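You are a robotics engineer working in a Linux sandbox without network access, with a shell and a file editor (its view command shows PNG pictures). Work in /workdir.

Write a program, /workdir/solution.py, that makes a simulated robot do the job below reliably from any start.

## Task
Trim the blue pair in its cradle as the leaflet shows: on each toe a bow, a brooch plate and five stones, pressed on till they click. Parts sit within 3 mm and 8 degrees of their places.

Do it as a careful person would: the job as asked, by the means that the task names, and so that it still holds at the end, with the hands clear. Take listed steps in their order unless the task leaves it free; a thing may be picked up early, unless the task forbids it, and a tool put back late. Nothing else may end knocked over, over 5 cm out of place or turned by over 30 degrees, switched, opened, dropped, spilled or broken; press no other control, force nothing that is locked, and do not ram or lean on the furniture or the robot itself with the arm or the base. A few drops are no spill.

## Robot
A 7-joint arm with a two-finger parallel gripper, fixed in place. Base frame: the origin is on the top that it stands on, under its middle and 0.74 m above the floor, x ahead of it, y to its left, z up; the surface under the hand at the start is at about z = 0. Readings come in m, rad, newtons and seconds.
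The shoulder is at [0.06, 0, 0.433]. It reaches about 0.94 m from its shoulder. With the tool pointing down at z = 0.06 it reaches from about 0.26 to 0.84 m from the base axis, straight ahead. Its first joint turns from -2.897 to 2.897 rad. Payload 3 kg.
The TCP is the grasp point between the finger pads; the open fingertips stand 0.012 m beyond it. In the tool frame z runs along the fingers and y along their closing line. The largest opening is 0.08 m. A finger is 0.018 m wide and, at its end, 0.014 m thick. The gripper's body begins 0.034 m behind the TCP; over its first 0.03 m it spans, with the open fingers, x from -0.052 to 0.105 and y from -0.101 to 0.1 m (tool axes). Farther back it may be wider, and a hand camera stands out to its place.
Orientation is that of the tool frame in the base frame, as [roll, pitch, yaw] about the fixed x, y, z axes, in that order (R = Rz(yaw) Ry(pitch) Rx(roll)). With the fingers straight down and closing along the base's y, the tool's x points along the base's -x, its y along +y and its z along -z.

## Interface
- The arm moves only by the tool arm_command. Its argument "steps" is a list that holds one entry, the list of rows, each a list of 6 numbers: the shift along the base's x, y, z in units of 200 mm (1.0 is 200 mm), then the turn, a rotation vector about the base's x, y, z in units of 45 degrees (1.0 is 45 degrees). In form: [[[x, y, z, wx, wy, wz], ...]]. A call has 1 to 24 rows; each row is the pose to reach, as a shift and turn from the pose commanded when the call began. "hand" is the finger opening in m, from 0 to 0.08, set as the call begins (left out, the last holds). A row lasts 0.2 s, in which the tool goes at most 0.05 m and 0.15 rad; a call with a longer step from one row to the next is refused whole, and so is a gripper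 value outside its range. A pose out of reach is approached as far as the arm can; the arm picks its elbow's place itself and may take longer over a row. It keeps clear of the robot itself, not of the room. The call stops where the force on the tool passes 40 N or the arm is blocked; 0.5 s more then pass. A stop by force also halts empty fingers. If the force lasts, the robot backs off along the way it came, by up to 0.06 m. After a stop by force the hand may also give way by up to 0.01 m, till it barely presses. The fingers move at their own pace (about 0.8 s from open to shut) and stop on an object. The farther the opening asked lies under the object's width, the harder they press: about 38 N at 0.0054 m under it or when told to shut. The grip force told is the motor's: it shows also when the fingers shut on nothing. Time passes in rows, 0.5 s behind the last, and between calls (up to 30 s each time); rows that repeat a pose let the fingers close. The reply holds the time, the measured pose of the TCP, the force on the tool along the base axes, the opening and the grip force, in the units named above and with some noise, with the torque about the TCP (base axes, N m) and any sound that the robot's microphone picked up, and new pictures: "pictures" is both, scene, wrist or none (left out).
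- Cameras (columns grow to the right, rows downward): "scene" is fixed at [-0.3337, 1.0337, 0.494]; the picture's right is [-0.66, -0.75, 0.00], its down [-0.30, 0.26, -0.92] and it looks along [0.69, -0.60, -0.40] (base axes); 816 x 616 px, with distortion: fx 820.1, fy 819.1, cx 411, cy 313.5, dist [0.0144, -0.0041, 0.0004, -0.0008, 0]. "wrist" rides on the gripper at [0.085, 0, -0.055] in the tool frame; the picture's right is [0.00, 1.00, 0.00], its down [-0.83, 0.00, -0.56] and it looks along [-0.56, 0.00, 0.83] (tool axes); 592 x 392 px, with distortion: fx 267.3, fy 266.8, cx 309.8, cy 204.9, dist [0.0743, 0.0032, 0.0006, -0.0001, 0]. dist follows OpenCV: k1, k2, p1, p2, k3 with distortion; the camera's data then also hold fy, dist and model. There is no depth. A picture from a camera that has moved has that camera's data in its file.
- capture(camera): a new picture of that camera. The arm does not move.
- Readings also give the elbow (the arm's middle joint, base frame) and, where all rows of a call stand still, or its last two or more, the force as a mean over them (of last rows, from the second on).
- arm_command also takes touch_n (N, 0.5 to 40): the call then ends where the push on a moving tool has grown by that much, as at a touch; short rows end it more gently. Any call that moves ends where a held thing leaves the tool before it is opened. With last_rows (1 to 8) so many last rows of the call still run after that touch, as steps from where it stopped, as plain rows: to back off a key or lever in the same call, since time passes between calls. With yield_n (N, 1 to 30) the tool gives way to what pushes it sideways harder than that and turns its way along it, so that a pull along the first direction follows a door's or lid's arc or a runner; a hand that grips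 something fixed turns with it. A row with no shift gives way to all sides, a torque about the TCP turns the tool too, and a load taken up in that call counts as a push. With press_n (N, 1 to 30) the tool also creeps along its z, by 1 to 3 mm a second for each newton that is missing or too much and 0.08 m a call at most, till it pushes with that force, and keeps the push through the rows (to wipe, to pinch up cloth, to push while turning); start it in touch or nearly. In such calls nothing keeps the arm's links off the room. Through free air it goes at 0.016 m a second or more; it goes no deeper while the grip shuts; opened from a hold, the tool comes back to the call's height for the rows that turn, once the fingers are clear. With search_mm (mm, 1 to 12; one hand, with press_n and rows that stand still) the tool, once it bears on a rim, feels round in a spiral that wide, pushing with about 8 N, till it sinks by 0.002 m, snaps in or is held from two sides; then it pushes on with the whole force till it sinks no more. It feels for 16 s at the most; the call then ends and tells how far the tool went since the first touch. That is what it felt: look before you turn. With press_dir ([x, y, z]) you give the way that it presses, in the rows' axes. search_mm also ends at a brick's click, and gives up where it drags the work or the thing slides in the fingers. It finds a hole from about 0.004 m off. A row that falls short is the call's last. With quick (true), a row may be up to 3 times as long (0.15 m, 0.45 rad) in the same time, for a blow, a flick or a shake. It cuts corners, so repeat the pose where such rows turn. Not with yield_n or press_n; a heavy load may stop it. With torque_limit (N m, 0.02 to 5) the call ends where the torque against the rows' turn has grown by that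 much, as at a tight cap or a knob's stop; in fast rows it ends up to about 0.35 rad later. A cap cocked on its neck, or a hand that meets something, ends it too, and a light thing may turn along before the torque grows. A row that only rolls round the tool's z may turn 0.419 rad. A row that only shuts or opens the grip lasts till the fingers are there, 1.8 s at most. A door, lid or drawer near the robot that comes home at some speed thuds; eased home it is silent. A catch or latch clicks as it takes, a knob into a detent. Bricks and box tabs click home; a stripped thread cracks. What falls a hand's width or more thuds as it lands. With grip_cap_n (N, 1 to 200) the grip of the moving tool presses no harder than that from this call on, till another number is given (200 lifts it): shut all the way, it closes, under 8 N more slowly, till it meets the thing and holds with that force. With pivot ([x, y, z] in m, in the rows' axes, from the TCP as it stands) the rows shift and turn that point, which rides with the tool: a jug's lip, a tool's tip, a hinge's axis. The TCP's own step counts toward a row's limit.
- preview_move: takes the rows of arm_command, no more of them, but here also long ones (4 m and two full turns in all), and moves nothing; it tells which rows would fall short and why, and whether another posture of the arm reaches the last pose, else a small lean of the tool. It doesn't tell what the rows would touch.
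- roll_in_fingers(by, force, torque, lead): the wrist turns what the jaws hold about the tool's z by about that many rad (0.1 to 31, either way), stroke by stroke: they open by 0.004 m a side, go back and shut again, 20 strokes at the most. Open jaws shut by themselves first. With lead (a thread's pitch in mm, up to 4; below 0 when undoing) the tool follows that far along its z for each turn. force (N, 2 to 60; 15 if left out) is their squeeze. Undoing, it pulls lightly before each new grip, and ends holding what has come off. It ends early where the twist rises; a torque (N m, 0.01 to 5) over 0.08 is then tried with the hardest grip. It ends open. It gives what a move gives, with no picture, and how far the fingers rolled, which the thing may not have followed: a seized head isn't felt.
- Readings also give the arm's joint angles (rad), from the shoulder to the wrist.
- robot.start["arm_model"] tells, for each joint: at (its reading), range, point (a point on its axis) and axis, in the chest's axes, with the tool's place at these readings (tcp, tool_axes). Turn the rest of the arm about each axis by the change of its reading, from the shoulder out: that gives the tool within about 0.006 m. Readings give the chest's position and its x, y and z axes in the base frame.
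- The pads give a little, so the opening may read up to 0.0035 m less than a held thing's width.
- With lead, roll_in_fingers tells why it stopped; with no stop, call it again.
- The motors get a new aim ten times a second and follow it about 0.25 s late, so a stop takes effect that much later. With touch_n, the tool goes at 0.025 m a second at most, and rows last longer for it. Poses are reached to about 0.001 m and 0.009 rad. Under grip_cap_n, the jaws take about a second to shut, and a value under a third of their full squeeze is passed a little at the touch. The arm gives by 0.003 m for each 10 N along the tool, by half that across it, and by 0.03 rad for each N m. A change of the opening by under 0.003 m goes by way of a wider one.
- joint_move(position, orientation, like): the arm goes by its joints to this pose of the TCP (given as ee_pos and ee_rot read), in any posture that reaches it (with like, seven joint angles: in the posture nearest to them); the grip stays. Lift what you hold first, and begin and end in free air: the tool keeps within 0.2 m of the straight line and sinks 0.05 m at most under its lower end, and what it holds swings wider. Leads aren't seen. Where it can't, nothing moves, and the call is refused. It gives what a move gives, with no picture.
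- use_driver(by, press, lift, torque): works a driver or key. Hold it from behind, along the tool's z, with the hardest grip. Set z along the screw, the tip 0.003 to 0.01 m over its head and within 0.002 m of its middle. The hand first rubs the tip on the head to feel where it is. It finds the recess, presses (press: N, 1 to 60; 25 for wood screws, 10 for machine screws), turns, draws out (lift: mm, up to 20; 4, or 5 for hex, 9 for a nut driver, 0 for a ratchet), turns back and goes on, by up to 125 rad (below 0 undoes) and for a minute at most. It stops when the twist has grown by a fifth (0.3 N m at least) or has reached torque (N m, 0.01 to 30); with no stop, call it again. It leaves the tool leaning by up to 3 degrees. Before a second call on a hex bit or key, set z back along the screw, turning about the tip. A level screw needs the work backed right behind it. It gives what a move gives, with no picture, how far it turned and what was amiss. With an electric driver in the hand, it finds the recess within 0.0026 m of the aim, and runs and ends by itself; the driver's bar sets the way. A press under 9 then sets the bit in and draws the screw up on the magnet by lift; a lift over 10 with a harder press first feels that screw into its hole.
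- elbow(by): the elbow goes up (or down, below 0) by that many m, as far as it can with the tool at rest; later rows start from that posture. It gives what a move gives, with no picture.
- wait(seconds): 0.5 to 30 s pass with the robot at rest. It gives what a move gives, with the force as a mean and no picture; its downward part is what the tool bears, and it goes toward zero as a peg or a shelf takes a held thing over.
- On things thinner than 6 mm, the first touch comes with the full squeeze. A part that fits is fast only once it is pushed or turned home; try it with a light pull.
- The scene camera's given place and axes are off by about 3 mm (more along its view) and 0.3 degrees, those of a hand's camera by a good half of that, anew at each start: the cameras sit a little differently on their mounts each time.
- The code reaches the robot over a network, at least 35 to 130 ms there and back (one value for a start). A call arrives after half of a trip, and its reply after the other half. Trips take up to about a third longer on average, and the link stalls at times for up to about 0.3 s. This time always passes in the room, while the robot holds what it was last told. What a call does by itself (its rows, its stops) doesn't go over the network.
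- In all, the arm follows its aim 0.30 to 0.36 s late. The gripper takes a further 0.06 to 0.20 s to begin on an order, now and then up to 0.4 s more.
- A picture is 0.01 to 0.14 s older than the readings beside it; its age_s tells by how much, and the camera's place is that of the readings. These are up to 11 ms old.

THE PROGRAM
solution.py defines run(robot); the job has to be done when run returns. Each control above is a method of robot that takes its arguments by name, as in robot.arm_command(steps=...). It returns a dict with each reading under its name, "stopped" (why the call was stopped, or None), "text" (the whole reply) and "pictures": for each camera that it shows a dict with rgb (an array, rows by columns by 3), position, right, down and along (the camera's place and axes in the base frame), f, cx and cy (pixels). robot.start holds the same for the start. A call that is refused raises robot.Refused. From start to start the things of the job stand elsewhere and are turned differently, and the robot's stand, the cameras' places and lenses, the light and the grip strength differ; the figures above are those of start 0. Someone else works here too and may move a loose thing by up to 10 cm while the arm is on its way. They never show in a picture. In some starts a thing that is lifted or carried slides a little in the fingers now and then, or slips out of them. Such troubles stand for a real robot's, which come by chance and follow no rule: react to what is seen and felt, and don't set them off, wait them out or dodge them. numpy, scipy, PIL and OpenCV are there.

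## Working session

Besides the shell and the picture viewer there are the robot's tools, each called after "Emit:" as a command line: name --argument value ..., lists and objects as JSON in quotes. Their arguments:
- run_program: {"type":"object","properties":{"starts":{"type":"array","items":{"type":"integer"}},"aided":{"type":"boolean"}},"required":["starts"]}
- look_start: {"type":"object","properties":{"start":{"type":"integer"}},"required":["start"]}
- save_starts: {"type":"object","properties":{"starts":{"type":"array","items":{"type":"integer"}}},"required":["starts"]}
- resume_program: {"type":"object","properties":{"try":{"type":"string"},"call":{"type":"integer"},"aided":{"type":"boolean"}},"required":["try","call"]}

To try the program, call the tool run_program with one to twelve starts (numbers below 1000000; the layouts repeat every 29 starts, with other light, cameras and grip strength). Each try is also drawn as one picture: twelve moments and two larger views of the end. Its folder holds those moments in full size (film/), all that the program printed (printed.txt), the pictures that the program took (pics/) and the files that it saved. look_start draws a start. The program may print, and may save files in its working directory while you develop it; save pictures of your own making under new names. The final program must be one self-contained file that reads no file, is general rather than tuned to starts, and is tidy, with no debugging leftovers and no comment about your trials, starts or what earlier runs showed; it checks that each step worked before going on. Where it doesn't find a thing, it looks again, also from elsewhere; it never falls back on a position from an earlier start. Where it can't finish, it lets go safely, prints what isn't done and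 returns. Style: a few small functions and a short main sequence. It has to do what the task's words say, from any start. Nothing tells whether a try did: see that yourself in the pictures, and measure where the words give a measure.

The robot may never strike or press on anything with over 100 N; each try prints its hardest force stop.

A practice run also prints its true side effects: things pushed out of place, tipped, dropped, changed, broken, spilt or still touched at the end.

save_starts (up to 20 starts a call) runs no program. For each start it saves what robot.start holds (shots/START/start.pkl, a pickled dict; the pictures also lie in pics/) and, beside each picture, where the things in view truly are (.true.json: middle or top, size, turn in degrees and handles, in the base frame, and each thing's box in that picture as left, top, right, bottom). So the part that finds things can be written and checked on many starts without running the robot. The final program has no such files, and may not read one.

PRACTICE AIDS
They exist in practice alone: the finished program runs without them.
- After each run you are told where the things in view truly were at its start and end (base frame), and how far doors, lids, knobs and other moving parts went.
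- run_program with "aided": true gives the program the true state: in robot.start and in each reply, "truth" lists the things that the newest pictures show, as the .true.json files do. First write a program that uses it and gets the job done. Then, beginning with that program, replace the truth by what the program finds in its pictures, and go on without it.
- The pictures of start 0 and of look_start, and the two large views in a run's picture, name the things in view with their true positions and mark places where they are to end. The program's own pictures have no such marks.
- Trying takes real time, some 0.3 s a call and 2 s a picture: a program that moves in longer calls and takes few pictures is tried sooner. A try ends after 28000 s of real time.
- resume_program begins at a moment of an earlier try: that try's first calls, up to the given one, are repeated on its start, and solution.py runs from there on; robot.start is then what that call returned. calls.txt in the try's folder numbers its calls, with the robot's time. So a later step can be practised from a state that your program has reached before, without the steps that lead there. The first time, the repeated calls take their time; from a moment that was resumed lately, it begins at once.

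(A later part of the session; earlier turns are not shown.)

```bash
cd /workdir; cat src/e_bench.py src/f_find.py
```

```text
# ---------------------------------------------------------------- moving about the bench

ROOM = Kind('table and robot stand', MAT.shape,
            [box((-2000, 2000), (-2000, 2000), (-50, 0)), box((-210, 155), (-125, 220), (0, 102)),
             pillar(*SHOULDER[:2], 105, (0, 540))])
HEARSAY = 0.36              # score of a thing that is not in sight where it last was
MARGINS = np.array([0, 4, 8, 14, 24, 34])   # room that a way may keep from the things
STRIDE = 18.5               # between the poses at which a way is checked; a row takes two


class Bench:
    """The arm, the things known to be on the table, and collision-free moves among them."""

    def __init__(self, robot):
        self.arm = Arm(robot)
        self.things = [Thing(ROOM, pose())]
        self.barren = []    # points that have yielded nothing, or nothing more
        self.failed = []    # poses in which the hand got no grip

    def loose(self, *kinds):
        return [thing for thing in self.things if thing.kind in kinds and thing.parent is None]

    def forget(self, things):
        self.things = [thing for thing in self.things if thing not in things]

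    def doubts(self, point):
        return sum(norm(spot[:2] - point[:2]) < 15 for spot in self.barren)

    def floor(self, point, trimmings=False):
        """Height of the surface on which something would lie at a point."""
        tops, fixed = [0.0], [thing for thing in self.things if isinstance(thing.parent, Thing)]
        for thing in self.loose(MAT, RACK, CRADLE) + fixed * trimmings:
            boxes = thing.kind.solid
            under = gaps(boxes, apply(inv(thing.place), point))[0] < 0
            tops += list(thing.place[2, 3] + (boxes[:, 2] + boxes[:, 5])[under])
        return round(float(max(tops)), 1)

    @contextmanager
    def expecting(self, things):
        """Reckon for a while with things that are not there yet."""
        self.things += things
        try:
            yield
        finally:
            self.forget(things)

    def obstacles(self, ignored=()):
        return [thing for thing in self.things
                if thing not in ignored and thing.parent is not self.arm and thing.score > HEARSAY]

    def gauge(self, ignored=(), most=5.0):
        """A function that tells how far points keep from the obstacles: in all, and sideways."""
        solids = [(inv(thing.place), thing.kind.solid) for thing in self.obstacles(ignored)]
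        bounds = [apply(thing.place, thing.kind.corners) for thing in self.obstacles(ignored)]
        lows = np.array([corners.min((0, 1)) for corners in bounds]) - 2 * most
        highs = np.array([corners.max((0, 1)) for corners in bounds]) + 2 * most

        def clearance(points):
            least, sideways = most, most
            for k in np.flatnonzero(((points.max(0) > lows) & (points.min(0) < highs)).all(1)):
                near = points[points[:, 2] < highs[k, 2]]
                near = near[((near > lows[k]) & (near < highs[k])).all(1)]
                if len(near):
                    plan, height = gaps(solids[k][1], apply(solids[k][0], near))
                    least = np.maximum(plan, height).min(initial=least)
                    sideways = plan[height < 0.3].min(initial=sideways)
            return least, sideways
        return clearance

    def sight_room(self, point, view, ignored=()):
        """How far the line from a point towards a camera keeps from the obstacles."""
        ray = view.eye[:3, 3] - point
        return self.gauge(ignored)(point + np.outer(np.arange(0, 250, 4), ray / norm(ray)))[0]

    def relief(self):
        """A function that tells how far points must rise to keep each margin from the obstacles."""
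        def cells(points):
            return np.rint(points[:, :2] / 2 + 600).astype(np.int32)

        tops = np.zeros((1200, 1200), np.float32)
        blocks = [corners for thing in self.obstacles()
                  for corners in apply(thing.place, thing.kind.corners)]
        for corners in sorted(blocks, key=lambda corners: corners[:, 2].max()):
            cv2.fillConvexPoly(tops, cv2.convexHull(cells(corners)), corners[:, 2].max())
        maps = np.dstack([cv2.dilate(tops, np.ones((m + 1, m + 1))) + int(m) for m in MARGINS])

        def rises(points):
            column, row = np.clip(cells(points), 0, 1199).T
            return np.maximum((maps[row, column] - points[:, 2:]).max(0), 0)
        return rises

    def moving_points(self, opening=None, loaded=True):
        """The hand and its load, in the hand's frame."""
        load = self.arm.load_parts() if loaded else ()
        return np.vstack([BODY, *fingers(opening or self.arm.width), *load])

    def courses(self, goal):
        """Corners of the ways to a pose: direct, wide of the base and, with a load, round the toes."""
        start, end = self.arm.polar(self.arm.aim), self.arm.polar(goal)
        detours = [[]]
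        if apart(self.arm.aim, goal) > 60 or abs(end[3] - start[3]) > 30:
            detours += [[((start[0] + end[0]) / 2, 450)]] * (int(min(start[1], end[1])) < 400)
            for cradle in self.loose(CRADLE) if self.arm.load else ():
                side = apply(inv(cradle.place), goal[:3, 3])[1]
                front, left, right = (polar(cradle.place @ pose(-165, y))[:2]
                                      for y in (side, -160, 160))
                detours += [[front], [left], [right], [left, front], [right, front]]
        for detour in detours:
            plan = np.array([start[:2], *detour, end[:2]])
            way = np.cumsum(np.r_[0, norm(np.diff(plan, axis=0) * (7, 1), axis=1) + 1])
            corners = start + np.outer(way / way[-1], end - start)
            corners[:, :2] = plan
            if self.arm.load:
                corners[:, 2] = min(start[2], end[2])
            yield corners

    def route(self, goal, opening=None):
        """Rows that lead to a pose with room to spare; a load is kept low."""
        arm, rises = self.arm, self.relief()
        points = self.moving_points(max(opening or 0, arm.width))
        start, end = arm.polar(arm.aim), arm.polar(goal)

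        def headroom(values, margin):
            lifts = rises(apply(from_polar(*values), points))
            shortage = np.maximum(margin - MARGINS, 0) + np.maximum(lifts - 280, 0)
            k = np.argmin(shortage + lifts / 40)
            return shortage[k], values[2] + min(lifts[k], 280)

        least, best = np.inf, None
        for corners in self.courses(goal):
            line = spaced(corners, STRIDE)
            inward = np.minimum(np.arange(len(line)), np.arange(len(line))[::-1])
            margins = np.minimum(4 + 5 * inward, 24 if arm.load else 34)
            for _ in range(2):
                shortage, line[:, 2] = np.array(list(map(headroom, line, margins))).T
            line[[0, -1], 2] = np.maximum(line[[0, -1], 2], (start[2], end[2]))
            height = ndimage.maximum_filter1d(line[:, 2], 3)
            line[:, 2] = np.minimum(np.maximum.accumulate(height),
                                    np.maximum.accumulate(height[::-1])[::-1])
            cost = (1 + shortage + np.maximum(0, 320 - line[:, 1]) / 25
                    + (line[:, 2] / (80 if arm.load else 400)) ** 2).sum()
            if cost < least:
                least, best = cost, line
        up, down = spaced([start, best[0]], 2 * STRIDE), spaced([best[-1], end], 2 * STRIDE)
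        across = spaced([*best[:-1:2], best[-1]], 2.2 * STRIDE)
        climbs, sinks = best[0, 2] > start[2] + 1, best[-1, 2] > end[2] + 1
        rows = [*up[1:]] * int(climbs) + [*across[int(not climbs):]] + [*down] * int(sinks)
        return [from_polar(*values) for values in rows]

    def withdraw(self):
        """Back away upwards into an easy posture."""
        rest = from_polar(polar(self.arm.aim)[0], 450, 330, 45, 0, 0)
        self.arm.follow(self.route(rest))
        if self.arm.place[2, 3] > 200:
            self.arm.reset_posture(rest)

    def go(self, goal, opening=None, picture=False):
        path = self.route(goal, opening)
        if not self.arm.can_follow(path):
            self.withdraw()
            path = self.route(goal, opening)
        self.arm.travel(path, opening, picture)

    def ranked(self, options, least, ample, ignored=(), loaded=False):
        """Those (cost, hand pose, opening) that are in reach and free, the best first.

        The hand must keep the least clearance, and should keep an ample one sideways.
        """
        clearance, queue = self.gauge(ignored, ample), []
        points = cache(lambda opening: self.moving_points(opening, loaded))
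        for number, (cost, hand, _) in enumerate(options):
            if not overreach(hand):
                heappush(queue, (cost + self.arm.effort(hand), number, False))
        while queue:
            cost, number, checked = heappop(queue)
            _, hand, opening = options[number]
            if checked:
                yield cost, hand, opening
                continue
            room, sideways = clearance(apply(hand, points(opening)))
            if room >= least:
                heappush(queue, (cost + 12 * (1 - sideways / ample) ** 2, number, True))

    def choose(self, ranked, purpose):
        """The first of some ranked options that the arm can really take: hand pose and opening."""
        for _, hand, opening in islice(ranked, 12):
            _, radius, _, twist, _, _ = self.arm.polar(hand)
            plain = tilt(hand) < 3 and radius > 350 and EASY_TWIST[0] < twist < EASY_TWIST[1]
            if plain or self.arm.can_follow(self.route(hand)):
                return hand, opening
        raise Setback(f'the hand finds no room to {purpose}')

    def look(self, point, height, slant, yaw=None, lean=0, sides=(0,)):
        """The wrist's view of a point from a height above it, a slant off the vertical."""
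        if self.arm.contorted and not self.arm.load:
            self.withdraw()
        options, opening = [], None if self.arm.load else 80
        for turn, tip, extra, side in product(range(0, 360, 15), (0, 12, -12, 25),
                                              (1, 1.25, 1.6, 2.2), sides):
            eye = np.array([-height * np.tan(np.radians(slant)), side, height])
            hand = (pose(*point, (yaw or 0) + turn, tip) @ pose(*extra * eye, pitch=lean)
                    @ pose(*-self.arm.mount[:3, 3]))
            astray = 0 if yaw is None else abs(wrapped(turn)) / 15
            options.append((astray + abs(tip) / 8 + 10 * (extra - 1), hand, opening))
        hand, _ = self.choose(self.ranked(options, 8, 15, loaded=True), 'look')
        self.go(hand, opening, picture=True)
        return self.arm.view()


# ---------------------------------------------------------------- finding things

CLOSE = 100                 # height from which small parts are looked at
ALOFT = 55                  # what lies higher than this lies on a shoe
WORK_AREA = (400, 620)      # about the middle of the mat
STATIONS = list(product((-230, 70), (-340, 0, 340)))


def matches(views, kind, about, reach, least, yaws=None):
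    """Where the views show a kind of thing, as (score, pose, view), the best first."""
    step, yaws = max(kind.step, 3), kind.yaws if yaws is None else yaws
    found = [(score, place, view) for view in views
             for score, place in scan(view, kind.shape, about, reach, step, yaws, least)]
    return sorted(found, key=lambda match: -match[0])


def find(views, kind, about, reach, yaws=None):
    """The pose of the one large thing of a kind."""
    for _, place, _ in matches(views, kind, about, reach, 0.2, yaws)[:3]:
        place, quality = fit(kind.shape, place, views, (10, 10, 0, 2), 2 * kind.step)
        if quality > 0.4:
            return place
    raise Setback(f'the {kind.name} is not in view')


def find_mat(views, about):
    """The mat by its edges, and then slid lengthwise to where it covers most of its own colour."""
    place = find(views, MAT, about, (450, 450))
    grid, alike = plan_grid(raised(place, MAT_TOP), (170, 960), 8), 0
    for view in views:
        rgb = view.colours(view.project(grid))
        own = np.nanpercentile(rgb[:, 60:-60], 30, axis=(0, 1))
        difference = norm(rgb - rgb.mean(-1, keepdims=True) * own / own.mean(), axis=-1)
        unlike = difference / 0.2 + np.abs(rgb.mean(-1) - own.mean())
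        alike += np.nan_to_num(np.clip(1.5 - unlike / own.mean(), -0.3, 0.7)).sum(0)
    cover = np.convolve(alike, np.ones(972 // 8), 'same')
    place = place @ pose(y=8 * cover.argmax() - 960)
    place = fit(MAT.shape, place, views, (10, 10, 0, 2), 16)[0]
    return place if place[:2, 0] @ place[:2, 3] > 0 else place @ pose(yaw=180)


def overviews(bench, mat):
    return [bench.look(mat[:3, 3], 600, 5, heading(mat), lean) for lean in (30, 14)]


def note_lead(bench, kind, score, place, view):
    """Note a match as a loose thing, unless something known holds that spot or hides it."""
    point = place[:3, 3]
    ray = (view.eye[:3, 3] - point) / (view.eye[2, 3] - point[2])
    floor = bench.floor(point)
    middle = point + ray * (floor + 0.7 * kind.height * (kind in STONES) - point[2])
    if bench.sight_room(np.r_[middle[:2], floor + 5], view) > 3.5:
        doubt = bench.doubts(middle) + (kind in STONES and floor > MAT_TOP)
        bench.things.append(Thing(kind, pose(*middle[:2], floor, heading(place)), None,
                                  score * 0.3 ** doubt))


def take_stock(bench, views):
    """Replace what is known of the loose things by what some wide views show."""
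    for thing in bench.loose(MAT, LEAFLET):
        thing.seen_at(fit(thing.kind.shape, thing.place, views, (3, 3, 0, 0.3), 8)[0])
    mat, cradle = bench.loose(MAT)[0].place, bench.loose(CRADLE)[0]
    place = find(views, CRADLE, raised(mat, MAT_TOP), WORK_AREA)
    if np.abs(place - cradle.place).max() > 6 or abs(angles(inv(place) @ cradle.place)[0]) > 2:
        cradle.seen_at(place)
    earlier = [thing for thing in bench.loose(BOW, PLATE, *STONES) if thing.score >= HEARSAY]
    bench.forget(bench.loose(RACK, *SHOES, BOW, PLATE, *STONES))
    for kinds, level, most in ((SHOES, 9, 1), ([RACK], 9, 1), ([BOW], 18, 2), ([PLATE], 18, 2)):
        found = [(kind, *match) for kind in kinds
                 for match in matches(views, kind, raised(mat, level), WORK_AREA, 0.4)]
        for kind, *match in sorted(found, key=lambda match: -match[1]):
            known = sum(thing.kind is kind for thing in bench.things)
            if known < most + sum(thing.score < 0.3 for thing in bench.loose(kind)):
                note_lead(bench, kind, *match)
    for kind, colour, weight in ((GREEN_STONE, GREEN, 1), (PINK_STONE, PINK, 1),
                                 (PINK_STONE, GOLD, 0.4)):
        found = [(weight * score, place, view) for view in views
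                 for score, place in spots(view, colour, raised(mat, 18), WORK_AREA, 0.25 / weight)]
        for match in sorted(found, key=lambda match: -match[0]):
            note_lead(bench, kind, *match)
    for thing in earlier:
        if all(norm(thing.middle - seen.middle) > 20 or seen.score < HEARSAY
               for seen in bench.loose(thing.kind)):
            bench.things.append(Thing(thing.kind, thing.place, None, HEARSAY))


def survey(bench, closely=False):
    mat = bench.loose(MAT)[0].place
    if closely:
        views = [bench.look(apply(mat, (x, y, MAT_TOP)), 330, 15, lean=12) for x, y in STATIONS]
    else:
        views = overviews(bench, mat)
    take_stock(bench, views)


def calibrate(bench):
    """Find how the wrist camera really sits, by looking at the cradle from three sides."""
    arm, cradle = bench.arm, bench.loose(CRADLE)[0]
    views = [bench.look(cradle.middle, 190, 30, polar(cradle.place)[0] + twist)
             for twist in (-70, 45, 160)]
    place = cradle.place
    for reach in (7, 2):
        place, quality = fit(CRADLE.shape, place, views, (5, 5, 0.5, 2), reach,
                             mount_slack=(3, 3, 3, 0.3, 0.3, 0.3))
    if quality < 0.45:
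        raise Setback('the cradle was not seen clearly')
    cradle.seen_at(place)
    bench.barren += [*apply(place, STICKERS)]
    arm.mount = inv(arm.place) @ views[-1].eye


def explore(bench, attempt):
    """Find the mat, the leaflet, the cradle and the parts."""
    azimuth = polar(bench.arm.start)[0] + (0, 40, -40)[attempt % 3]
    ahead = pose(*SHOULDER[:2], yaw=azimuth) @ pose(380)
    mat = find_mat([bench.look(ahead[:3, 3], 650, 3, azimuth, 26)], ahead)
    views = overviews(bench, mat)
    mat = find_mat(views, mat)
    leaflet = find(views[1:], LEAFLET, mat @ pose(200), (40, 400), yaws=[0])
    cradle = find(views, CRADLE, raised(mat, MAT_TOP), WORK_AREA)
    bench.things[1:] = [Thing(MAT, mat), Thing(LEAFLET, leaflet), Thing(CRADLE, cradle)]
    take_stock(bench, views)
    calibrate(bench)
    survey(bench)


def sightings(bench, view, kinds, point, reach):
    """The loose small parts that a close view shows about a point, the clearest first."""
    def levels(centre, spread):
        return {bench.floor(centre + (x, y, 0), trimmings)
                for x, y in product((-spread, 0, spread), repeat=2)
                for trimmings in {False, bool(point[2] > ALOFT)}}

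    found = []
    for kind, level in product(kinds, levels(point, reach / 2) | levels(point, 5)):
        for shape, yaws, rest in [(kind.shape, kind.yaws, pose()), *kind.fallen]:
            for score, place in scan(view, shape, pose(*point[:2], level), (reach, reach),
                                     kind.step / 1.5, yaws, 0.5, close=True)[:4]:
                place, quality = fit(shape, place, [view], (2, 2, 0, 8), 2.5)
                wary = level > ALOFT or bench.doubts(place[:3, 3])
                if score + quality > (1.5 if wary else 1.15) and level in levels(place[:3, 3], 4):
                    found.append(Thing(kind, place @ rest, None, score + quality))
    distinct = [thing for thing in bench.things if thing.kind in kinds and thing.parent]
    for thing in sorted(found, key=lambda thing: -thing.score):
        if (bench.sight_room(thing.middle + (0, 0, 5), view, bench.loose(*kinds)) > -3 and
                all(norm(thing.middle - seen.middle) > 1.8 * thing.kind.radius for seen in distinct)):
            distinct.append(thing)
    return [thing for thing in distinct if thing.parent is None]


def examine_small(bench, lead):
    """Put what a close look shows in the place of a lead and of its neighbours.

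    Off the mat, where unknown things may stand, the hand keeps high until a part has shown.
    """
    kinds, point = STONES if lead.kind in STONES else [lead.kind], lead.middle
    for height in [1.7 * CLOSE] * (bench.floor(point) < MAT_TOP) + [CLOSE]:
        view = bench.look(point, height, 20)
        for thing in bench.loose(MAT, RACK):
            thing.seen_at(fit(thing.kind.shape, thing.place, [view], (1.5, 1.5, 0, 0.2), 4)[0])
        found = sightings(bench, view, kinds, point, 40)
        if not found:
            break
    bench.forget([thing for thing in bench.loose(*kinds) if norm(thing.middle - point) < 33
                  or any(norm(thing.middle - seen.middle) < 18 for seen in found)])
    bench.things += found
    return [thing for thing in found if norm(thing.middle - point) < 25]


def askew(bench, part):
    """How far a bow or plate is turned on its post."""
    return wrapped(4 * (heading(part.place) - heading(bench.loose(CRADLE)[0].place))) / 4


def check_host(bench, host, views):
    """Measure where the cradle, or a part on it, is."""
    shape = np.vstack([host.kind.shape] + [moved(thing.kind.shape, thing.local)
                                           for thing in bench.things
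                                           if thing.parent is host and thing.kind in STONES])
    on_post = host.kind in (BOW, PLATE)
    yaws = np.array([-8, 0, 8]) - askew(bench, host) if on_post else [0]
    place, quality = max((fit(shape, host.place @ pose(yaw=yaw), views, (2, 2, 0, 1 + 3 * on_post), 4)
                          for yaw in yaws), key=lambda found: found[1])
    if quality < 0.3:
        raise Setback(f'the {host.kind.name} is not where it was')
    if host.kind is not CRADLE or apart(place, host.place) > 1.5:
        host.seen_at(place)


def inspect(bench, host):
    if host.kind is CRADLE:
        view = bench.look(host.middle, 220, 20)
    else:
        view = bench.look(np.r_[host.place[:2, 3], bench.floor(host.place[:3, 3], True) - 10],
                          CLOSE, 18)
    check_host(bench, host, [view])


def shoe_views(bench, place):
    return [bench.look(apply(place, (55, 0, 45)), 150, slant, heading(place)) for slant in (22, 38)]


def fit_shoe(views, kind, place):
    found = matches(views, kind, place, (25, 25), 0.4, yaws=range(-16, 17, 2))
    place = fit(kind.shape, found[0][1] if found else place, views, (4, 4, 4, 3, 3, 2), 6)[0]
    return fit(kind.shape, place, views, (2, 2, 2, 2, 2, 2))


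def examine_shoe(bench, lead):
    """Put what a close look shows in the place of a lead: which shoe it is and how it stands."""
    views = shoe_views(bench, lead.place)
    fits = {kind: fit_shoe(views, kind, lead.place) for kind in SHOES}
    kind = max(SHOES, key=lambda kind: fits[kind][1] + 0.05 * (kind is lead.kind))
    place, quality = fits[kind]
    if quality < 0.5:
        return []
    for other in bench.loose(kind):
        other.kind = lead.kind
    floors = {bench.floor(apply(place, (x, y, 0))) for x, y in ((0, -25), (0, 25), (158, 0))}
    level = fit(kind.shape, pose(*place[:2, 3], max(floors), heading(place)), views, (3, 3, 0, 2), 5)
    lead.kind, lead.local = kind, level[0] if len(floors) == 1 and level[1] > quality - 0.15 else place
    return [lead]


def locate(bench, kind):
    """A loose part of a kind, as a close look has just shown it."""
    def promise(thing):
        if thing.kind is not kind:
            return 0.5 * thing.score * (thing.score < 0.7)
        return min(thing.score, 0.7) + (thing.place[2, 3] > ALOFT)

    for _ in range(5):
        leads = bench.loose(*STONES) if kind in STONES else bench.loose(kind)
        lead = max(leads, default=None,
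                   key=lambda thing: promise(thing) - abs(polar(thing.place)[1] - 480) / 2000)
        if lead is None or promise(lead) == 0:
            break
        found = examine_shoe(bench, lead) if kind in SHOES else examine_small(bench, lead)
        for thing in found:
            if thing.kind is kind:
                return thing
        if not found:
            bench.barren.append(lead.place[:3, 3])
            bench.forget([lead])
            if lead.score > 0.5:
                break
    raise Setback(f'no {kind.name} was found')
```

```bash
cd /workdir; cat src/g_handle.py src/h_main.py
```

```text
# ---------------------------------------------------------------- handling parts

LEANS = (0, 8, -8, 15, -15, 22, -22, 32, 45)
NUDGES = ((0, 0), (0.3, 1.1), (0.3, -1.1), (1.5, 0), (-1.5, 0), (0, 2.2), (0, -2.2), (0.3, 0))


def grip_at(tips, lean):
    """The hand's pose with its fingertips at a pose, leaning about their closing line."""
    hand = pose(pitch=lean)
    contact, lowest = apply(hand, [(np.clip(lean / 4, -9, 9), 0, -TIP), (9 * np.sign(lean), 0, -TIP)])
    return tips @ pose(-contact[0], 0, -lowest[2]) @ hand


def by_the_heel(grip):
    """A shoe that is held so is out of the camera's sight, and can only be moved aside."""
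    return grip[0, 3] > 115


def seat_options(bench, part, grip, site, width, least=-1.0):
    """The ways to bring a part to its site with the hand at a given pose on the part."""
    hands = [site @ turn @ grip for turn in part.kind.turns if not by_the_heel(grip)]
    options = [(0, hand, min(width + 5, 80)) for hand in hands if tilt(hand) < 35]
    return bench.ranked(options, least, ample=4, ignored=[part])


def uprighting_lean(held):
    """The hand's lean in which what it holds stands most upright."""
    return min(range(-22, 46), key=lambda lean: tilt(pose(pitch=lean) @ held))


def pick_options(bench, part, site=None):
    """Grips on a part; those that cannot seat it at the site without a new grip cost more."""
    kind, place, options = part.kind, part.place, []
    upright, holds, turns = bool(tilt(place) < 20), list(kind.holds), kind.turns
    if kind in STONES:
        holds = holds * upright + [(1, pose(x, 0, 1.8), *holds[0][2:]) for x in (0, 3, -3)]
    if not upright:
        lowest = max(apply(place, skin(kind.solid, 3))[:, 2].min(), bench.floor(part.middle))
        place = pose(*part.middle[:2], lowest, np.degrees(np.arctan2(place[1, 2], place[0, 2])))
        turns = [pose(), pose(yaw=180)] if tilt(part.place) < 135 else turns
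    for (cost, tips, width, steepest), lean in product(holds, LEANS):
        if abs(lean) > steepest:
            continue
        grip, onward = grip_at(tips, lean), 0
        if upright and site is not None:
            onward = next(seat_options(bench, part, grip, site, width, 0.3), [20])[0]
        for turn, (slack, haste) in product(turns, ((15, 0), (7, 2))):
            hand = place @ turn @ grip
            if not upright:
                held = inv(hand) @ part.place
                onward = tilt(pose(pitch=uprighting_lean(held)) @ held) / 2
            failures = sum(np.abs((hand - other)[:3] * (15, 15, 15, 1)).max() < 2.5
                           for other in bench.failed)
            options.append((cost + haste + abs(lean) / 5 + onward + 4 * failures, hand,
                            min(width + slack, 80)))
    return options


def let_go(bench):
    """Open the fingers, and leave what they held where it is."""
    arm = bench.arm
    arm.open_up()
    arm.load.hand_to(None)
    arm.load = None


def see_load(arm, reach):
    """How the held part sits in the hand's frame by the latest picture."""
    part = arm.load
    seeming = part.place @ arm.load_bias
    grip = inv(seeming) @ arm.place
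    pivot = pose(*grip[:3, 3], heading(grip))
    slack = (0.6, 1, 3) if part.kind in STONES else (3, 1, 3, 1, 4, 0.5)
    place, quality = fit(moved(part.kind.shape, inv(pivot)), seeming @ pivot,
                         [arm.view(blanked=False)], slack, reach)
    if quality < 0.3:
        raise Setback(f'the {part.kind.name} is not between the fingers as it should be')
    return inv(arm.place) @ place @ inv(pivot) @ inv(arm.load_bias)


def check_load(arm):
    """Follow the held part if it has slid since it was gripped; tells whether it has."""
    part = arm.load
    local = see_load(arm, 5)
    points = part.kind.shape[:, :3]
    slid = norm(apply(local, points) - apply(part.local, points), axis=1).mean()
    if slid > 0.7 + part.kind.radius / 80:
        part.local = local
    return part.local is local


def close_on(arm, kind, hand):
    """Go down round a part and shut the fingers on it."""
    opening = arm.width
    if not arm.feel_to(hand, 4, stride=4):
        arm.ease()
        if arm.place[2, 3] > hand[2, 3] + 2:
            raise Setback(f'the fingers met something above the {kind.name}')
        hand = raised(hand, max(0, arm.place[2, 3] + 1 - hand[2, 3]))
    arm.home_in(hand, weights=(0, 0, 1.3), tries=6)
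    arm.grip(0, picture=True)
    if not 4 < opening - arm.width < 20:
        arm.grip(min(opening, 80))
        raise Setback(f'the fingers did not close on the {kind.name}')


def take_hold(bench, part, site=None):
    """Grip a part where it is; gives the pose that the hand aimed at."""
    arm, kind = bench.arm, part.kind
    ranked = bench.ranked(pick_options(bench, part, site), least=0.3, ample=5, ignored=[part])
    hand, opening = bench.choose(ranked, f'grip the {kind.name}')
    hindrance = min(bench.relief()(apply(hand, bench.moving_points(opening)))[1], 60)
    margin = 12 + 0.25 * kind.radius + 8 * (kind is GREEN_STONE or bool(part.parent))
    hover = raised(hand, max(margin, hindrance))
    bench.go(hover, opening, picture=kind in SHOES)
    if kind in SHOES and fit(kind.shape, part.place, [arm.view()], (2, 2, 1, 1), 4)[1] < 0.3:
        raise Setback(f'the {kind.name} is not where it was')
    arm.home_in(hover)
    bench.failed.append(hand)
    close_on(arm, kind, hand)
    bench.failed.pop()
    return hand


def pick(bench, part, site=None):
    arm, hand = bench.arm, take_hold(bench, part, site)
    grip, miss = inv(part.place) @ hand, inv(arm.place) @ hand
    part.local = pose(miss[0, 3], 0, miss[2, 3], pitch=angles(miss)[1]) @ inv(grip)
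    part.parent, arm.load, arm.load_bias = arm, part, pose()
    if tilt(part.place) < 20 and not by_the_heel(grip):
        arm.load_bias = inv(part.local) @ see_load(arm, 4)
    arm.rise(25)


def turn_square(bench, part, lift):
    """Turn a bow or plate square on its post, lifted a little off what it lies on."""
    arm = bench.arm
    square = raised(part.place @ pose(yaw=-askew(bench, part)), lift)
    take_hold(bench, part)
    hand = square @ inv(part.place) @ arm.aim
    arm.follow(straight(arm.aim, hand) + [hand] * 2)
    arm.open_up()
    arm.rise(40)


def free_spots(bench):
    """The ways to stand the held part on the mat as upright as can be, with room for a new grip."""
    arm, part, mat = bench.arm, bench.arm.load, bench.loose(MAT)[0].place
    points, middle = bench.moving_points(), apply(inv(arm.place), part.middle)
    border, dislike_of_way = (5, 0.03) if part.kind in SHOES else (25, 0.005)
    lean, options = uprighting_lean(part.local), []
    for yaw in range(0, 360, 30):
        hand = pose(yaw=yaw, pitch=lean)
        hand[:3, 3] = *-apply(hand, middle)[:2], MAT_TOP + 3 - apply(hand, points)[:, 2].min()
        reach = np.abs(apply(hand, np.vstack(arm.load_parts()))[:, :2]).max(0) + border
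        for spot in plan_grid(mat, (190, 486) - reach, 28).reshape(-1, 3):
            there = pose(*spot, heading(mat)) @ hand
            cost = abs(polar(there)[1] - 470) / 40 + dislike_of_way * apart(there, arm.place)
            options.append((cost, there, arm.width + 10))
    for option in bench.ranked(options, 1.5, 30, loaded=True):
        new_grip = option[1] @ part.local @ grip_at(part.kind.holds[0][1], 0)
        if part.kind not in SHOES or any(bench.ranked([(0, new_grip, 65)], 8, 10)):
            yield option


def set_down(bench):
    arm, part = bench.arm, bench.arm.load
    hand, _ = bench.choose(free_spots(bench), f'set the {part.kind.name} down')
    bench.go(raised(hand, 12))
    arm.feel_to(raised(hand, -8), 2)
    let_go(bench)
    arm.rise(40)
    yaw = heading(part.place) if tilt(part.place) < 45 else 0
    part.local = pose(*part.place[:2, 3], MAT_TOP, yaw)


def lodge(arm, kind, hand):
    """Lower a shoe between its pegs and into its socket, feeling about if it bears beside them."""
    for nudge in NUDGES:
        if any(nudge):
            arm.rise(hand[2, 3] + kind.travel + 3 - arm.aim[2, 3])
            arm.travel([raised(hand @ pose(*nudge), kind.travel + 3)])
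        arm.feel_to(raised(hand @ pose(*nudge), -5), 2)
        if arm.place[2, 3] < hand[2, 3] + 3:
            return
    raise Setback(f'the {kind.name} did not go into the cradle')


def press_on(arm, kind, hand):
    """Go down onto post or pin and push. If the part bears beside it, try anew, then feel round."""
    def proud():
        return arm.place[2, 3] - hand[2, 3]

    def home():
        return arm.clicks > clicks if kind in STONES else proud() < 1.5

    def perched():
        return proud() > kind.travel - 2.5 and not home()

    clicks = arm.clicks
    arm.feel_to(raised(hand, -6), 2.5)
    for _ in range(3):
        if perched():
            arm.travel([raised(hand, proud() + 3)])
            arm.feel_to(raised(hand, -6), 2.5)
    if not home():
        arm.press(5)
    if perched():
        arm.press(10, search_mm=3)
    if not home():
        arm.press(kind.push)
    if not home() or norm(arm.force) > 9:
        arm.ease(keep=4)
    if not home() or proud() > 3:
        raise Setback(f'the {kind.name} did not go home')


def push_home(bench, stone):
    """Press on a stone that sits on its pin or post, with the tips of the shut fingers."""
    arm, kind = bench.arm, stone.kind
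    options = [(abs(x), stone.place @ turn @ pose(x, 0, kind.height + TIP + 1), 2)
               for turn, x in product(kind.turns, (0, 6, -6))]
    ranked = bench.ranked(options, least=0.3, ample=5, ignored=[stone])
    hand, opening = bench.choose(ranked, f'press on the {kind.name}')
    bench.go(raised(hand, 12), opening)
    arm.feel_to(raised(hand, -5), 2.5)
    arm.press(kind.push)
    arm.rise(40)


def seat(bench, site):
    """Bring the held part to its site, press it home and let go."""
    arm, kind = bench.arm, bench.arm.load.kind
    for _ in range(3):
        ranked = seat_options(bench, arm.load, inv(arm.load.local), site, arm.width)
        hand, _ = bench.choose(ranked, f'seat the {kind.name}')
        hover = raised(hand, kind.travel + 6)
        bench.go(hover, picture=True)
        if not check_load(arm):
            break
    arm.home_in(hover)
    (lodge if kind in SHOES else press_on)(arm, kind, hand)
    let_go(bench)


# ---------------------------------------------------------------- the job

ATTEMPTS = 9


@dataclass(eq=False)
class Step:
    name: str
    kind: Kind
    host: object = None     # the step whose part this one's goes on
    slot: np.ndarray = None
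    part: Thing = None

    @property
    def site(self):
        return self.host.part.place @ self.slot


def leaflet_steps(cradle):
    """Shoes, bows, brooch plates, pink stones, centre stones."""
    shoes = [Step(kind.name, kind, cradle, pose(-57.5, y, 18))
             for kind, y in zip(SHOES, (-55.8, 55.8))]
    bows = [Step(f'bow on the {shoe.name}', BOW, shoe, pose(z=45)) for shoe in shoes]
    plates = [Step(f'brooch plate on the {bow.host.name}', PLATE, bow, pose(z=6)) for bow in bows]
    stones = [Step(f'{kind.name} on the {plate.host.host.name}', kind, plate, pose(x, y, 3))
              for kind, places in ((PINK_STONE, PINS), (GREEN_STONE, [(0, 0)]))
              for plate in plates for x, y in places]
    return shoes + bows + plates + stones


def next_step(bench, steps):
    """The first open step. Of two shoes, the one nearer to the cradle, unless it lacks room."""
    def rank(step):
        for shoe in bench.loose(step.kind):
            options = pick_options(bench, shoe, step.site)
            cost = next(bench.ranked(options, 0.3, 5, ignored=[shoe]), [np.inf])[0]
            return cost > 20, norm(shoe.middle - step.host.part.middle)
        return True, np.inf

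    pending = [step for step in steps if step.part is None]
    return min((step for step in pending if step.kind in SHOES), key=rank, default=pending[0])


def hemmed_in(bench, stone, shoes):
    """Whether shoes in the cradle would leave the hand a much worse way to a stone, or none."""
    def best_cost():
        return next(bench.ranked(options, 0.3, 8, ignored=bench.loose(*STONES)), [np.inf])[0]

    options = pick_options(bench, stone)
    cost = best_cost()
    with bench.expecting(shoes):
        return best_cost() > cost + 6


def make_room(bench, shoes, attempt):
    """Before the shoes go in, move the stones that these would hem in."""
    with bench.expecting(shoes):
        if bench.arm.load:
            set_down(bench)
    if attempt:
        survey(bench)
    for lead in bench.loose(*STONES):
        if (lead in bench.things and lead.score > 0.25 and apart(lead.place, shoes[0].parent.place) < 270
                and hemmed_in(bench, lead, shoes)):
            for stone in examine_small(bench, lead)[:1]:
                pick(bench, stone)
                with bench.expecting(shoes):
                    set_down(bench)


def fetch(bench, kind, site):
    """Take a part of a kind in a grip that can seat it."""
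    arm = bench.arm
    for _ in range(4):
        if arm.load is None:
            part = locate(bench, kind)
            bench.barren += [part.middle] * (kind in STONES)
            pick(bench, part, site)
        if next(seat_options(bench, arm.load, inv(arm.load.local), site, arm.width), None):
            return arm.load
        set_down(bench)
    raise Setback(f'the {kind.name} could not be gripped so that it can be seated')


def misplacement(kind, site, place):
    """Distance and turn of a pose from a site, in shares of what is put up with."""
    turned = min(norm(turn_between(site @ turn, place)) for turn in kind.turns)
    most = (3.2, 2.3) if kind in SHOES else (2.8, 30 if kind in STONES else 7)
    return max(norm(site[:3, 3] - place[:3, 3]) / most[0], turned / most[1])


def verify_shoe(bench, shoe, step):
    """The pose of a shoe that was let go of, if it stands in its place."""
    bench.arm.rise(90)
    views = shoe_views(bench, shoe.place)
    place, quality = fit_shoe(views, shoe.kind, shoe.place)
    check_host(bench, step.host.part, views)
    if quality > 0.4 and misplacement(shoe.kind, step.site, place) < 1:
        return fit(shoe.kind.shape, step.site, views, (3, 3, 0, 2), 4)[0]
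    return None


def verify_trimming(bench, part, step):
    """The pose of a trimming that was let go of, if a first or second look shows it in its place."""
    kind = part.kind
    turn = min(kind.turns, key=lambda turn: norm(turn_between(step.site @ turn, part.place)))
    bench.arm.rise(50, picture=True)
    for again in (False, True):
        view = bench.look(part.middle, CLOSE, 15) if again else bench.arm.view()
        if again:
            with suppress(Setback):
                check_host(bench, step.host.part, [view])
        site = step.site @ turn
        place, quality = fit(kind.shape, site, [view], (2, 2, 0, 5), 4)
        if quality > 0.4 and misplacement(kind, site, place) < 1:
            return site if kind in STONES else place
    return None


def do_step(bench, steps, attempt):
    arm = bench.arm
    if arm.load and (attempt % 2 == 0 or arm.load.kind in SHOES):
        set_down(bench)
    if attempt and not arm.load:
        survey(bench, closely=attempt % 3 == 0)
    step = next_step(bench, steps)
    inspect(bench, step.host.part)
    part = fetch(bench, step.kind, step.site)
    seat(bench, step.site)
    place = (verify_shoe if step.kind in SHOES else verify_trimming)(bench, part, step)
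    if place is None:
        raise Setback(f'the {step.kind.name} does not sit in its place')
    part.parent = step.host.part
    part.seen_at(place)
    step.part = part


def straighten(bench, parts, lift, limit, attempt):
    """Turn back the bows and plates that have turned on their posts as the stones went on."""
    for _ in range(3):
        square = True
        for part in parts:
            inspect(bench, part)
            if abs(askew(bench, part)) > limit + attempt / 4:
                turn_square(bench, part, lift)
                square = False
        if square:
            return
    raise Setback('a bow or plate stays askew')


def firm_up(bench, stones, attempt):
    """If a stone was heard to pop loose, press on each, the latest first, until it clicks again."""
    for stone in stones[::-1]:
        if bench.arm.clicks < len(stones):
            push_home(bench, stone)
    if bench.arm.clicks < len(stones) and attempt == 0:
        raise Setback('a stone that came loose has not clicked again')


def recover(bench):
    """Get clear of whatever the hand has met, and note a part that it has lost."""
    arm = bench.arm
    arm.ease()
    if arm.lost_load:
        part, arm.load = arm.load, None
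        part.hand_to(None)
        part.local[2, 3] = bench.floor(part.middle, trimmings=True)
    arm.follow(straight(arm.aim, raised(arm.aim, 25), 8))
    if arm.contorted or not arm.load:
        bench.withdraw()


def retire(bench, attempt):
    if bench.arm.load:
        set_down(bench)
    bench.withdraw()


def persist(bench, action, *arguments):
    """Try something until it works; tells whether it has."""
    troubles = Setback, bench.arm.robot.Refused
    for attempt in range(ATTEMPTS):
        try:
            action(bench, *arguments, attempt)
            return True
        except troubles as trouble:
            print(f'Setback: {trouble}')
        with suppress(*troubles):
            recover(bench)
    return False


def trim(bench, steps):
    """Take the steps. Before and after the centre stones, see that all sits square and fast."""
    for stage, lift, limit in ((steps[:-2], 1.2, 3.5), (steps, 0.0, 5.0)):
        while any(step.part is None for step in stage):
            if not persist(bench, do_step, stage):
                return [step.name for step in steps if step.part is None]
        parts = [step.part for step in stage]
        square = persist(bench, straighten, parts[2:6], lift, limit)
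        persist(bench, firm_up, parts[6:])
    fast = bench.arm.clicks >= len(parts[6:])
    return ['squaring the bows and plates'] * (not square) + ['fastening a stone'] * (not fast)


def run(robot):
    bench, cradle = Bench(robot), Step('cradle', CRADLE)
    steps = leaflet_steps(cradle)
    undone = [step.name for step in steps]
    if persist(bench, explore):
        cradle.part = bench.loose(CRADLE)[0]
        persist(bench, make_room, [Thing(step.kind, step.slot, cradle.part) for step in steps[:2]])
        undone = trim(bench, steps)
    persist(bench, retire)
    print('Not done: ' + ', '.join(undone) if undone else 'Both shoes are trimmed.')
```

```bash
cd /workdir; cat dev/z9.py; cat dev/log.py; cat dev/z6.py; cat dev/z7.py; ls runs | tail -30; cat dev/lib.py
```

```text
import sys; sys.path.insert(0,'/workdir/dev')
from lib import *
out=[]
for run in sys.argv[1:]:
    r=Rec(run); ks=r.shots()[:3]; i=int(run.split('start')[1]); F,T=table_frame(i); true=F@pose(345,224)
    V=[]
    for k in ks:
        v=r.view(k)
        for p in fingers(80): v.hide(apply(v.hand,p))
        V.append(v)
    az=polar(r.arm.start)[0]; ahead=pose(*SHOULDER[:2],yaw=az)@pose(380)
    try:
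        m1=find_mat(V[:1],ahead); m2=find_mat(V[1:],m1); m3=find_mat(V,m1)
    except Setback as e: print(run,e); continue
    out.append(f"{run[9:]}:"+'/'.join(str(round(apply(inv(true),m[:3,3])[1])) for m in (m1,m2,m3)))
print(' '.join(out))


# ---- dev logging
import warnings as _w; _w.simplefilter('ignore')
import pickle as _pk, sys as _sys, time as _time, functools as _ft
_out = None; _tap = None
def _say(*a):
    _out.write(f"[{len(_tap.log)-1} {_tap.log[-1][2].get('t', 0):.0f}] " + ' '.join(str(x) for x in a) + '\n'); _out.flush()
def _six(p): return np.round(np.r_[p[:3, 3], angles(p)], 1).tolist()
class _Tap:
    def __init__(s, robot):
        s._r = robot; s.start = robot.start; s.Refused = robot.Refused; s.log = [('start', {}, s._slim(robot.start))]; s.n = 0
    @staticmethod
    def _slim(r):
        r = dict(r); P = r.get('pictures') or {}
        r['pictures'] = {k: dict(p, rgb=cv2.imencode('.png', p['rgb'])[1]) for k, p in P.items()}
        if 'truth' in r: r['text'] = '\n'.join(l for l in r['text'].split('\n') if not l.startswith('truth'))
        return r
    def __getattr__(s, name):
        def call(**kw):
            r = getattr(s._r, name)(**kw); s.log.append((name, kw, s._slim(r)))
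            if name == 'arm_command':
                x = [l[:110] for l in r['text'].split('\n') if l.startswith(('heard', 'the tool went', 'out of reach'))]
                if r['stopped'] or x or 'press_n' in kw: _say('    .', (r['stopped'] or '')[:70], x, 'z', round(1000 * r['ee_pos'][2], 1), 'F', r['wrist_force'], 'w', r['grip_width'])
            elif name == 'preview_move' and 'fall short' in r['text']: _say('    preview', r['text'][:100].replace('\n', ' '))
            elif name in ('joint_move', 'elbow'): _say('   ', name, s.log[-2][2].get('joint angles'), r['joint angles'])
            return r
        return call
def _trace(name, show):
    f = globals()[name]
    @_ft.wraps(f)
    def g(*a, **k):
        t = _time.process_time()
        try: r = f(*a, **k)
        except Setback as e:
            if not getattr(e, 'said', 0): _say('SETBACK in', name, e); e.said = 1
            raise
        m = show(r, *a, **k)
        if m is not None: _say(name, m, f'({_time.process_time()-t:.0f}s)' if _time.process_time() - t > 2 else '')
        return r
    globals()[name] = g
def _things(b, *a): return '; '.join(f'{t.kind.name[:5]} {np.round(t.place[:3,3]).astype(int).tolist()} {heading(t.place):.0f} s{t.score:.2f}' for t in b.things[1:] if t.parent is None and t.score > 0.36)
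_depth = [0]
_fit = fit
def fit(shape, place, views, slack, *a, **k):
    r = _fit(shape, place, views, slack, *a, **k); who = _sys._getframe(1).f_code.co_name
    _tap.log[-1][1].setdefault('fits', []).append((who, shape.astype(np.float32), place, r[0], r[1], views[-1].eye))
    if who not in ('sightings', 'examine_small'): _say('   fit', who, _six(inv(place) @ r[0]), f'q{r[1]:.2f}')
    return r
_trace('take_stock', lambda r, b, v: _things(b))
_trace('calibrate', lambda r, b: _six(b.arm.mount))
_trace('sightings', lambda r, *a: [(t.kind.name[:5], np.round(t.middle, 1).tolist(), round(tilt(t.place)), round(float(t.score), 2)) for t in r])
_trace('locate', lambda r, b, k: (k.name, _six(r.place)))
_trace('pick', lambda r, b, p, s=None: (_six(inv(p.local)), 'w', round(b.arm.width, 1), 'polar', np.round(b.arm.polar(b.arm.place)).tolist(), 'grip', b.arm.reply['grip_force']))
_trace('check_load', lambda r, a: ('SLID', _six(inv(a.load.local))) if r else None)
for _n in ('verify_shoe', 'verify_trimming'): _trace(_n, lambda r, b, p, s: 'FAILED' if r is None else _six(inv(s.host.part.place) @ r))
_trace('set_down', lambda r, b: _six(b.arm.place))
_trace('seat', lambda r, b, s: (_six(s), 'hand', _six(b.arm.place), 'twist', round(b.arm.wrist)))
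_trace('do_step', lambda r, b, s, a: 'DONE %d %s' % (sum(x.part is not None for x in s), b.things and [x.name for x in s if x.part][-1]))
_trace('turn_square', lambda r, b, p, l: (p.kind.name, round(askew(b, p), 1))); _trace('straighten', lambda r, b, P, l, m, a: [round(float(askew(b, p)), 1) for p in P]); _trace('push_home', lambda r, b, s: (s.kind.name, b.arm.clicks))
_trace('hemmed_in', lambda r, b, s, h: _six(s.place) if r else None); _trace('explore', lambda r, b, a: 'DONE'); _trace('recover', lambda r, b: ''); _trace('survey', lambda r, b, **k: None)
_run = run
def run(robot):
    global _out, _tap
    _out = open('out.txt', 'w'); _tap = _Tap(robot)
    globals()['print'] = lambda *a: _say('PRINT', *a) if str(a[0]).startswith('Setback') else _sys.stdout.write(' '.join(map(str, a))[:70] + '\n')
    try: _run(_tap)
    finally:
        _pk.dump(_tap.log, open('tap.pkl', 'wb')); print('cpu', round(_time.process_time()), 'calls', len(_tap.log))
import sys; sys.path.insert(0,'/workdir/dev')
from x1 import *
# tipped stone in 023_start37:381
r=Rec('023_start37'); b,F=mk(8); v=r.view(381); v.eye=r.log[381][1]['fits'][0][5]
for pts in fingers(80): v.hide(apply(v.hand,pts))
t=time.time(); f=sightings(b.__class__.__new__(b.__class__) if 0 else (b.forget(b.loose(*STONES)) or b),v,STONES,np.array([316,385,14.]),40)
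print([(x.kind.name,x.middle,round(tilt(x.place)),round(x.score,2)) for x in f],time.time()-t)
x=f[0]; sh,_,rest=x.kind.fallen[1]; cv2.imwrite('/workdir/v/a.png',crop(v,[(sh,x.place@inv(rest))],x.middle,40,8)[...,::-1])
put(b,from_polar(50,450,200,45,0,0)); b.things.append(x)
o=next(b.ranked(pick_options(b,x),0.3,5,ignored=[x])); held=inv(o[1])@x.place; print(o[0],six(o[1]),tilt(pose(pitch=uprighting_lean(held))@held))
# far plates, and turning holds
for i in (28,27,0):
    b,F=mk(i); cr=b.loose(CRADLE)[0]; cst=Step('c',CRADLE); cst.part=cr; S=leaflet_steps(cst); b.forget(b.loose(*SHOES,BOW))
    P=b.loose(PLATE); b.things.append(Thing(RACK,F@pose(338,apply(inv(F),P[0].place[:3,3])[1],9)))
    for s in S[:4]: s.part=Thing(s.kind,s.slot,s.host.part); b.things.append(s.part)
    for p in P:
        put(b,from_polar(20,450,200,45,0,0)); o=next(b.ranked(pick_options(b,p,S[4].site),0.3,5,ignored=[p]),None)
        print(i,'plate r',round(polar(p.place)[1]),o and (round(o[0]),six(inv(p.place)@o[1]),o[2]))
    for s in S[4:]: s.part=Thing(s.kind,s.slot@pose(yaw=8*(s.kind is PLATE)),s.host.part); b.things.append(s.part)
    for s in S[2:6]:
        o=next(b.ranked(pick_options(b,s.part),0.3,5,ignored=[s.part]),None); print('  ',s.name,round(askew(b,s.part)),o and (round(o[0]),six(inv(s.part.place)@o[1]),o[2]))
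import sys; sys.path.insert(0,'/workdir/dev')
from x1 import *
# smoke test of the handling with a perfect arm
b,F=mk(28); cr=b.loose(CRADLE)[0]; cst=Step('c',CRADLE); cst.part=cr; S=leaflet_steps(cst)
st=b.arm.reply
class R:
    class Refused(Exception): pass
    def preview_move(s,steps): return dict(text='')
    def arm_command(s,steps,pictures='none',**k):
        rows=np.array(steps[0]); d=np.diff(np.vstack([np.zeros(6),rows]),axis=0)
        assert len(rows)<=24 and norm(d[:,:3],axis=1).max()*200<=50 and np.radians(norm(d[:,3:],axis=1).max()*45)<=0.16,d
        a=b.arm.aim; p=frame(Rotation.from_rotvec(rows[-1,3:]*45,degrees=True).as_matrix()@a[:3,:3],a[:3,3]+200*rows[-1,:3])
        r=dict(b.arm.reply); r['ee_pos']=p[:3,3]/1000; r['ee_rot']=Rotation.from_matrix(p[:3,:3]*(-1,1,-1)).as_euler('xyz'); r['stopped']=None; r['text']=''
        j=list(r['joint angles']); j[6]=-np.radians(wrapped(polar(p)[3],-135)); r['joint angles']=j
        if 'hand' in k: r['grip_width']=k['hand'] or r['grip_width']-0.008
        return r
b.arm.robot=R()
b.forget(b.loose(*SHOES,BOW,PLATE))
for s in S: s.part=Thing(s.kind,s.slot@pose(yaw=12*(s.kind in(PLATE,BOW))),s.host.part); b.things.append(s.part)
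g=straighten.__globals__
g['fit']=lambda shape,place,*a,**k:(place,1.0-0.01*abs(wrapped(4*(heading(place)-heading(cr.place)))/4))
straighten(b,[s.part for s in S[2:6]],1.2,3.5,0); print([round(askew(b,s.part)) for s in S[2:6]])
for s in S[2:6]:
    s.part.local=s.slot@pose(yaw=13); turn_square(b,s.part,1.2)
print(examine_small(b,Thing(PINK_STONE,pose(400,-700,0))) if 0 else '', examine_small(b,Thing(PINK_STONE,F@pose(100,300,0))))
b.arm.clicks=0
b.arm.robot.joint_move=lambda **k:(print(k),b.arm.reply)[1]; b.arm.robot.elbow=lambda **k:b.arm.reply
for s in (S[6],S[9],S[15]): push_home(b,s.part); print(six(inv(s.part.place)@b.arm.place))
b.withdraw()
p=Thing(GREEN_STONE,F@pose(240,500,9)); b.things.append(p); g['see_load']=lambda a,r:a.load.local; b.failed.append(pose()); pick(b,p,S[15].site); print(six(b.arm.place))
try: seat(b,S[15].site)
except Setback as e: print(e)
recover(b); set_down(b); print(six(p.place))
b.arm.load=None; put(b,pose(230.3,12.1,59.8,150,-15)); b.arm.follow(b.route(pose(400,200,60))); print(six(b.arm.place))
023_start56
023_start57
024_start32
024_start34
024_start37
024_start40
024_start42
024_start46
024_start50
024_start54
024_start57
025_start32
025_start34
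025_start37
025_start40
025_start42
025_start46
025_start50
025_start54
025_start57
026_start0
026_start10
026_start12
026_start14
026_start18
026_start2
026_start20
026_start23
026_start32
026_start34
import sys,glob,pickle,json,time
sys.path.insert(0,'/workdir/dev')
from sheet import sheet,up,load
exec(''.join(open(f).read() for f in sorted(glob.glob('/workdir/src/[a-z]_*.py'))))
np.set_printoptions(precision=1,suppress=True,linewidth=200)
def six(p): return np.r_[p[:3,3],angles(p)]
def draw(view,items,f=1,gain=1.0):
    im=np.ascontiguousarray(np.clip(up(view.rgb,f)*gain,0,255).astype(np.uint8))
    for shape,place in items:
        eye = apply(inv(place), view.eye[:3, 3])
        points = silhouette(shape, eye)
        for u in (view.project(apply(place,points))+0.5)*f-0.5:
            if abs(u).max()<5000: cv2.circle(im,(int(u[0]*16),int(u[1]*16)),16,(0,255,255),-1,cv2.LINE_AA,4)
    return im
def table_frame(i):
    T=json.load(open(f'/workdir/shots/{i%29}/pics/000_scene.true.json'))['things']
    b=[1000*np.array(t['centre']) for t in T if 'bow' in t['name']]; p=[1000*np.array(t['centre']) for t in T if 'plate' in t['name']]
    u=p[1]-b[0]; a=45*round(np.degrees(np.arctan2(u[1],u[0]))/45); F=pose(yaw=a)
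    o=inv(F)@np.r_[b[0],1]; return F@pose(0,50*round((o[1]-580)/50)),T
class Rec:
    def __init__(s,run):
        s.log=pickle.load(open(f'/workdir/runs/{run}/tap.pkl','rb')); s.start=s.full(s.log[0][2]); s.arm=Arm(s); s.truth=s.start.get('truth')
    def full(s,r):
        r=dict(r); r['pictures']={k:dict(p,rgb=cv2.imdecode(p['rgb'],1)) for k,p in r['pictures'].items()}; return r
    def view(s,k):
        r=s.full(s.log[k][2]); s.arm.note(r); v=View(r['pictures']['wrist'],s.arm.place@s.arm.mount); v.hand=s.arm.place; v.k=k; v.kw=s.log[k][1]; return v
    def tagged(s,t): return [s.view(k) for k,l in enumerate(s.log) if l[1].get('tag')==t]
    def shots(s): return [k for k,l in enumerate(s.log) if k and 'wrist' in l[2]['pictures']]
R10=['010_start%d'%i for i in (30,32,42,44,54,57,55,37)]
def truths(T):
    out=[]
    for t in T:
        c = 1000*np.array(t['centre']); z = 1000*t['foot_top_z'][0]
        if 'cradle' in t['name']: out.append(Thing(CRADLE, pose(c[0], c[1], 9, t['yaw']+90)))
        elif 'shoe' in t['name']: out.append(Thing(LEFT_SHOE if 'left' in t['name'] else RIGHT_SHOE, pose(c[0], c[1], z, t['yaw']-90) @ pose(-56)))
        elif 'bow' in t['name']: out.append(Thing(BOW, pose(c[0], c[1], z, t['yaw']+90)))
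        elif 'plate' in t['name']: out.append(Thing(PLATE, pose(c[0], c[1], z, t['yaw'])))
        else: out.append(Thing(PINK_STONE if 'pink' in t['name'] else GREEN_STONE, pose(c[0], c[1], z)))
    return out
def err(kind,P,TT):
    t=min((t for t in TT if t.kind is kind),key=lambda t:apart(t.place,P)); e=six(inv(t.place)@P); e[3]=wrapped(e[3],-kind.symmetry/2)%kind.symmetry if 0 else (e[3]+kind.symmetry/2)%kind.symmetry-kind.symmetry/2; return e
def calib(r,verbose=False):
    TT=truths(r.truth); c=[t for t in TT if t.kind is CRADLE][0]
    vs=r.tagged('cradle'); m0=r.arm.mount
    P,q=fit(CRADLE.shape,c.place@pose(2,-2,0,0.5),vs,(5,5,1,2),6,mount_slack=(3,3,3,0.3,0.3,0.3))
    P,q=fit(CRADLE.shape,P,vs,(5,5,1,2),2,mount_slack=(3,3,3,0.3,0.3,0.3))
    r.arm.mount=inv(vs[-1].hand)@vs[-1].eye
    if verbose: print('calib',six(inv(m0)@r.arm.mount).round(2).tolist(),'cradle err',err(CRADLE,P,TT).round(2).tolist(),round(q,2))
    return TT
def crop(v,items,at,half=45,f=4,gain=1.3):
    im=draw(v,items,f,gain); u=(v.project(np.asarray(at)[None])[0]*f).astype(int)
    im=cv2.copyMakeBorder(im,*(half*f,)*4,cv2.BORDER_CONSTANT); u=np.clip(u,0,np.array(v.rgb.shape[1::-1])*f-1)
    return im[u[1]:u[1]+2*half*f,u[0]:u[0]+2*half*f]
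def show(run,ks=None,f=1,cols=3,out='v/a.png',box=None,gain=1.0):
    r=Rec(run); ims=[]; names=[]
    for k in (ks if ks is not None else r.shots()):
        v=r.view(k); fits=r.log[k][1].get('fits',[])
        if fits: v.eye=fits[-1][5]
        im=draw(v,[(x[1].astype(float),x[3]) for x in fits if x[4]>0.55 or x[0]!='sightings'],f,gain)
        if box: im=im[int(box[1]*f):int(box[3]*f),int(box[0]*f):int(box[2]*f)]
        ims.append(im); names.append(k)
    sheet(ims,cols,out,names)
```

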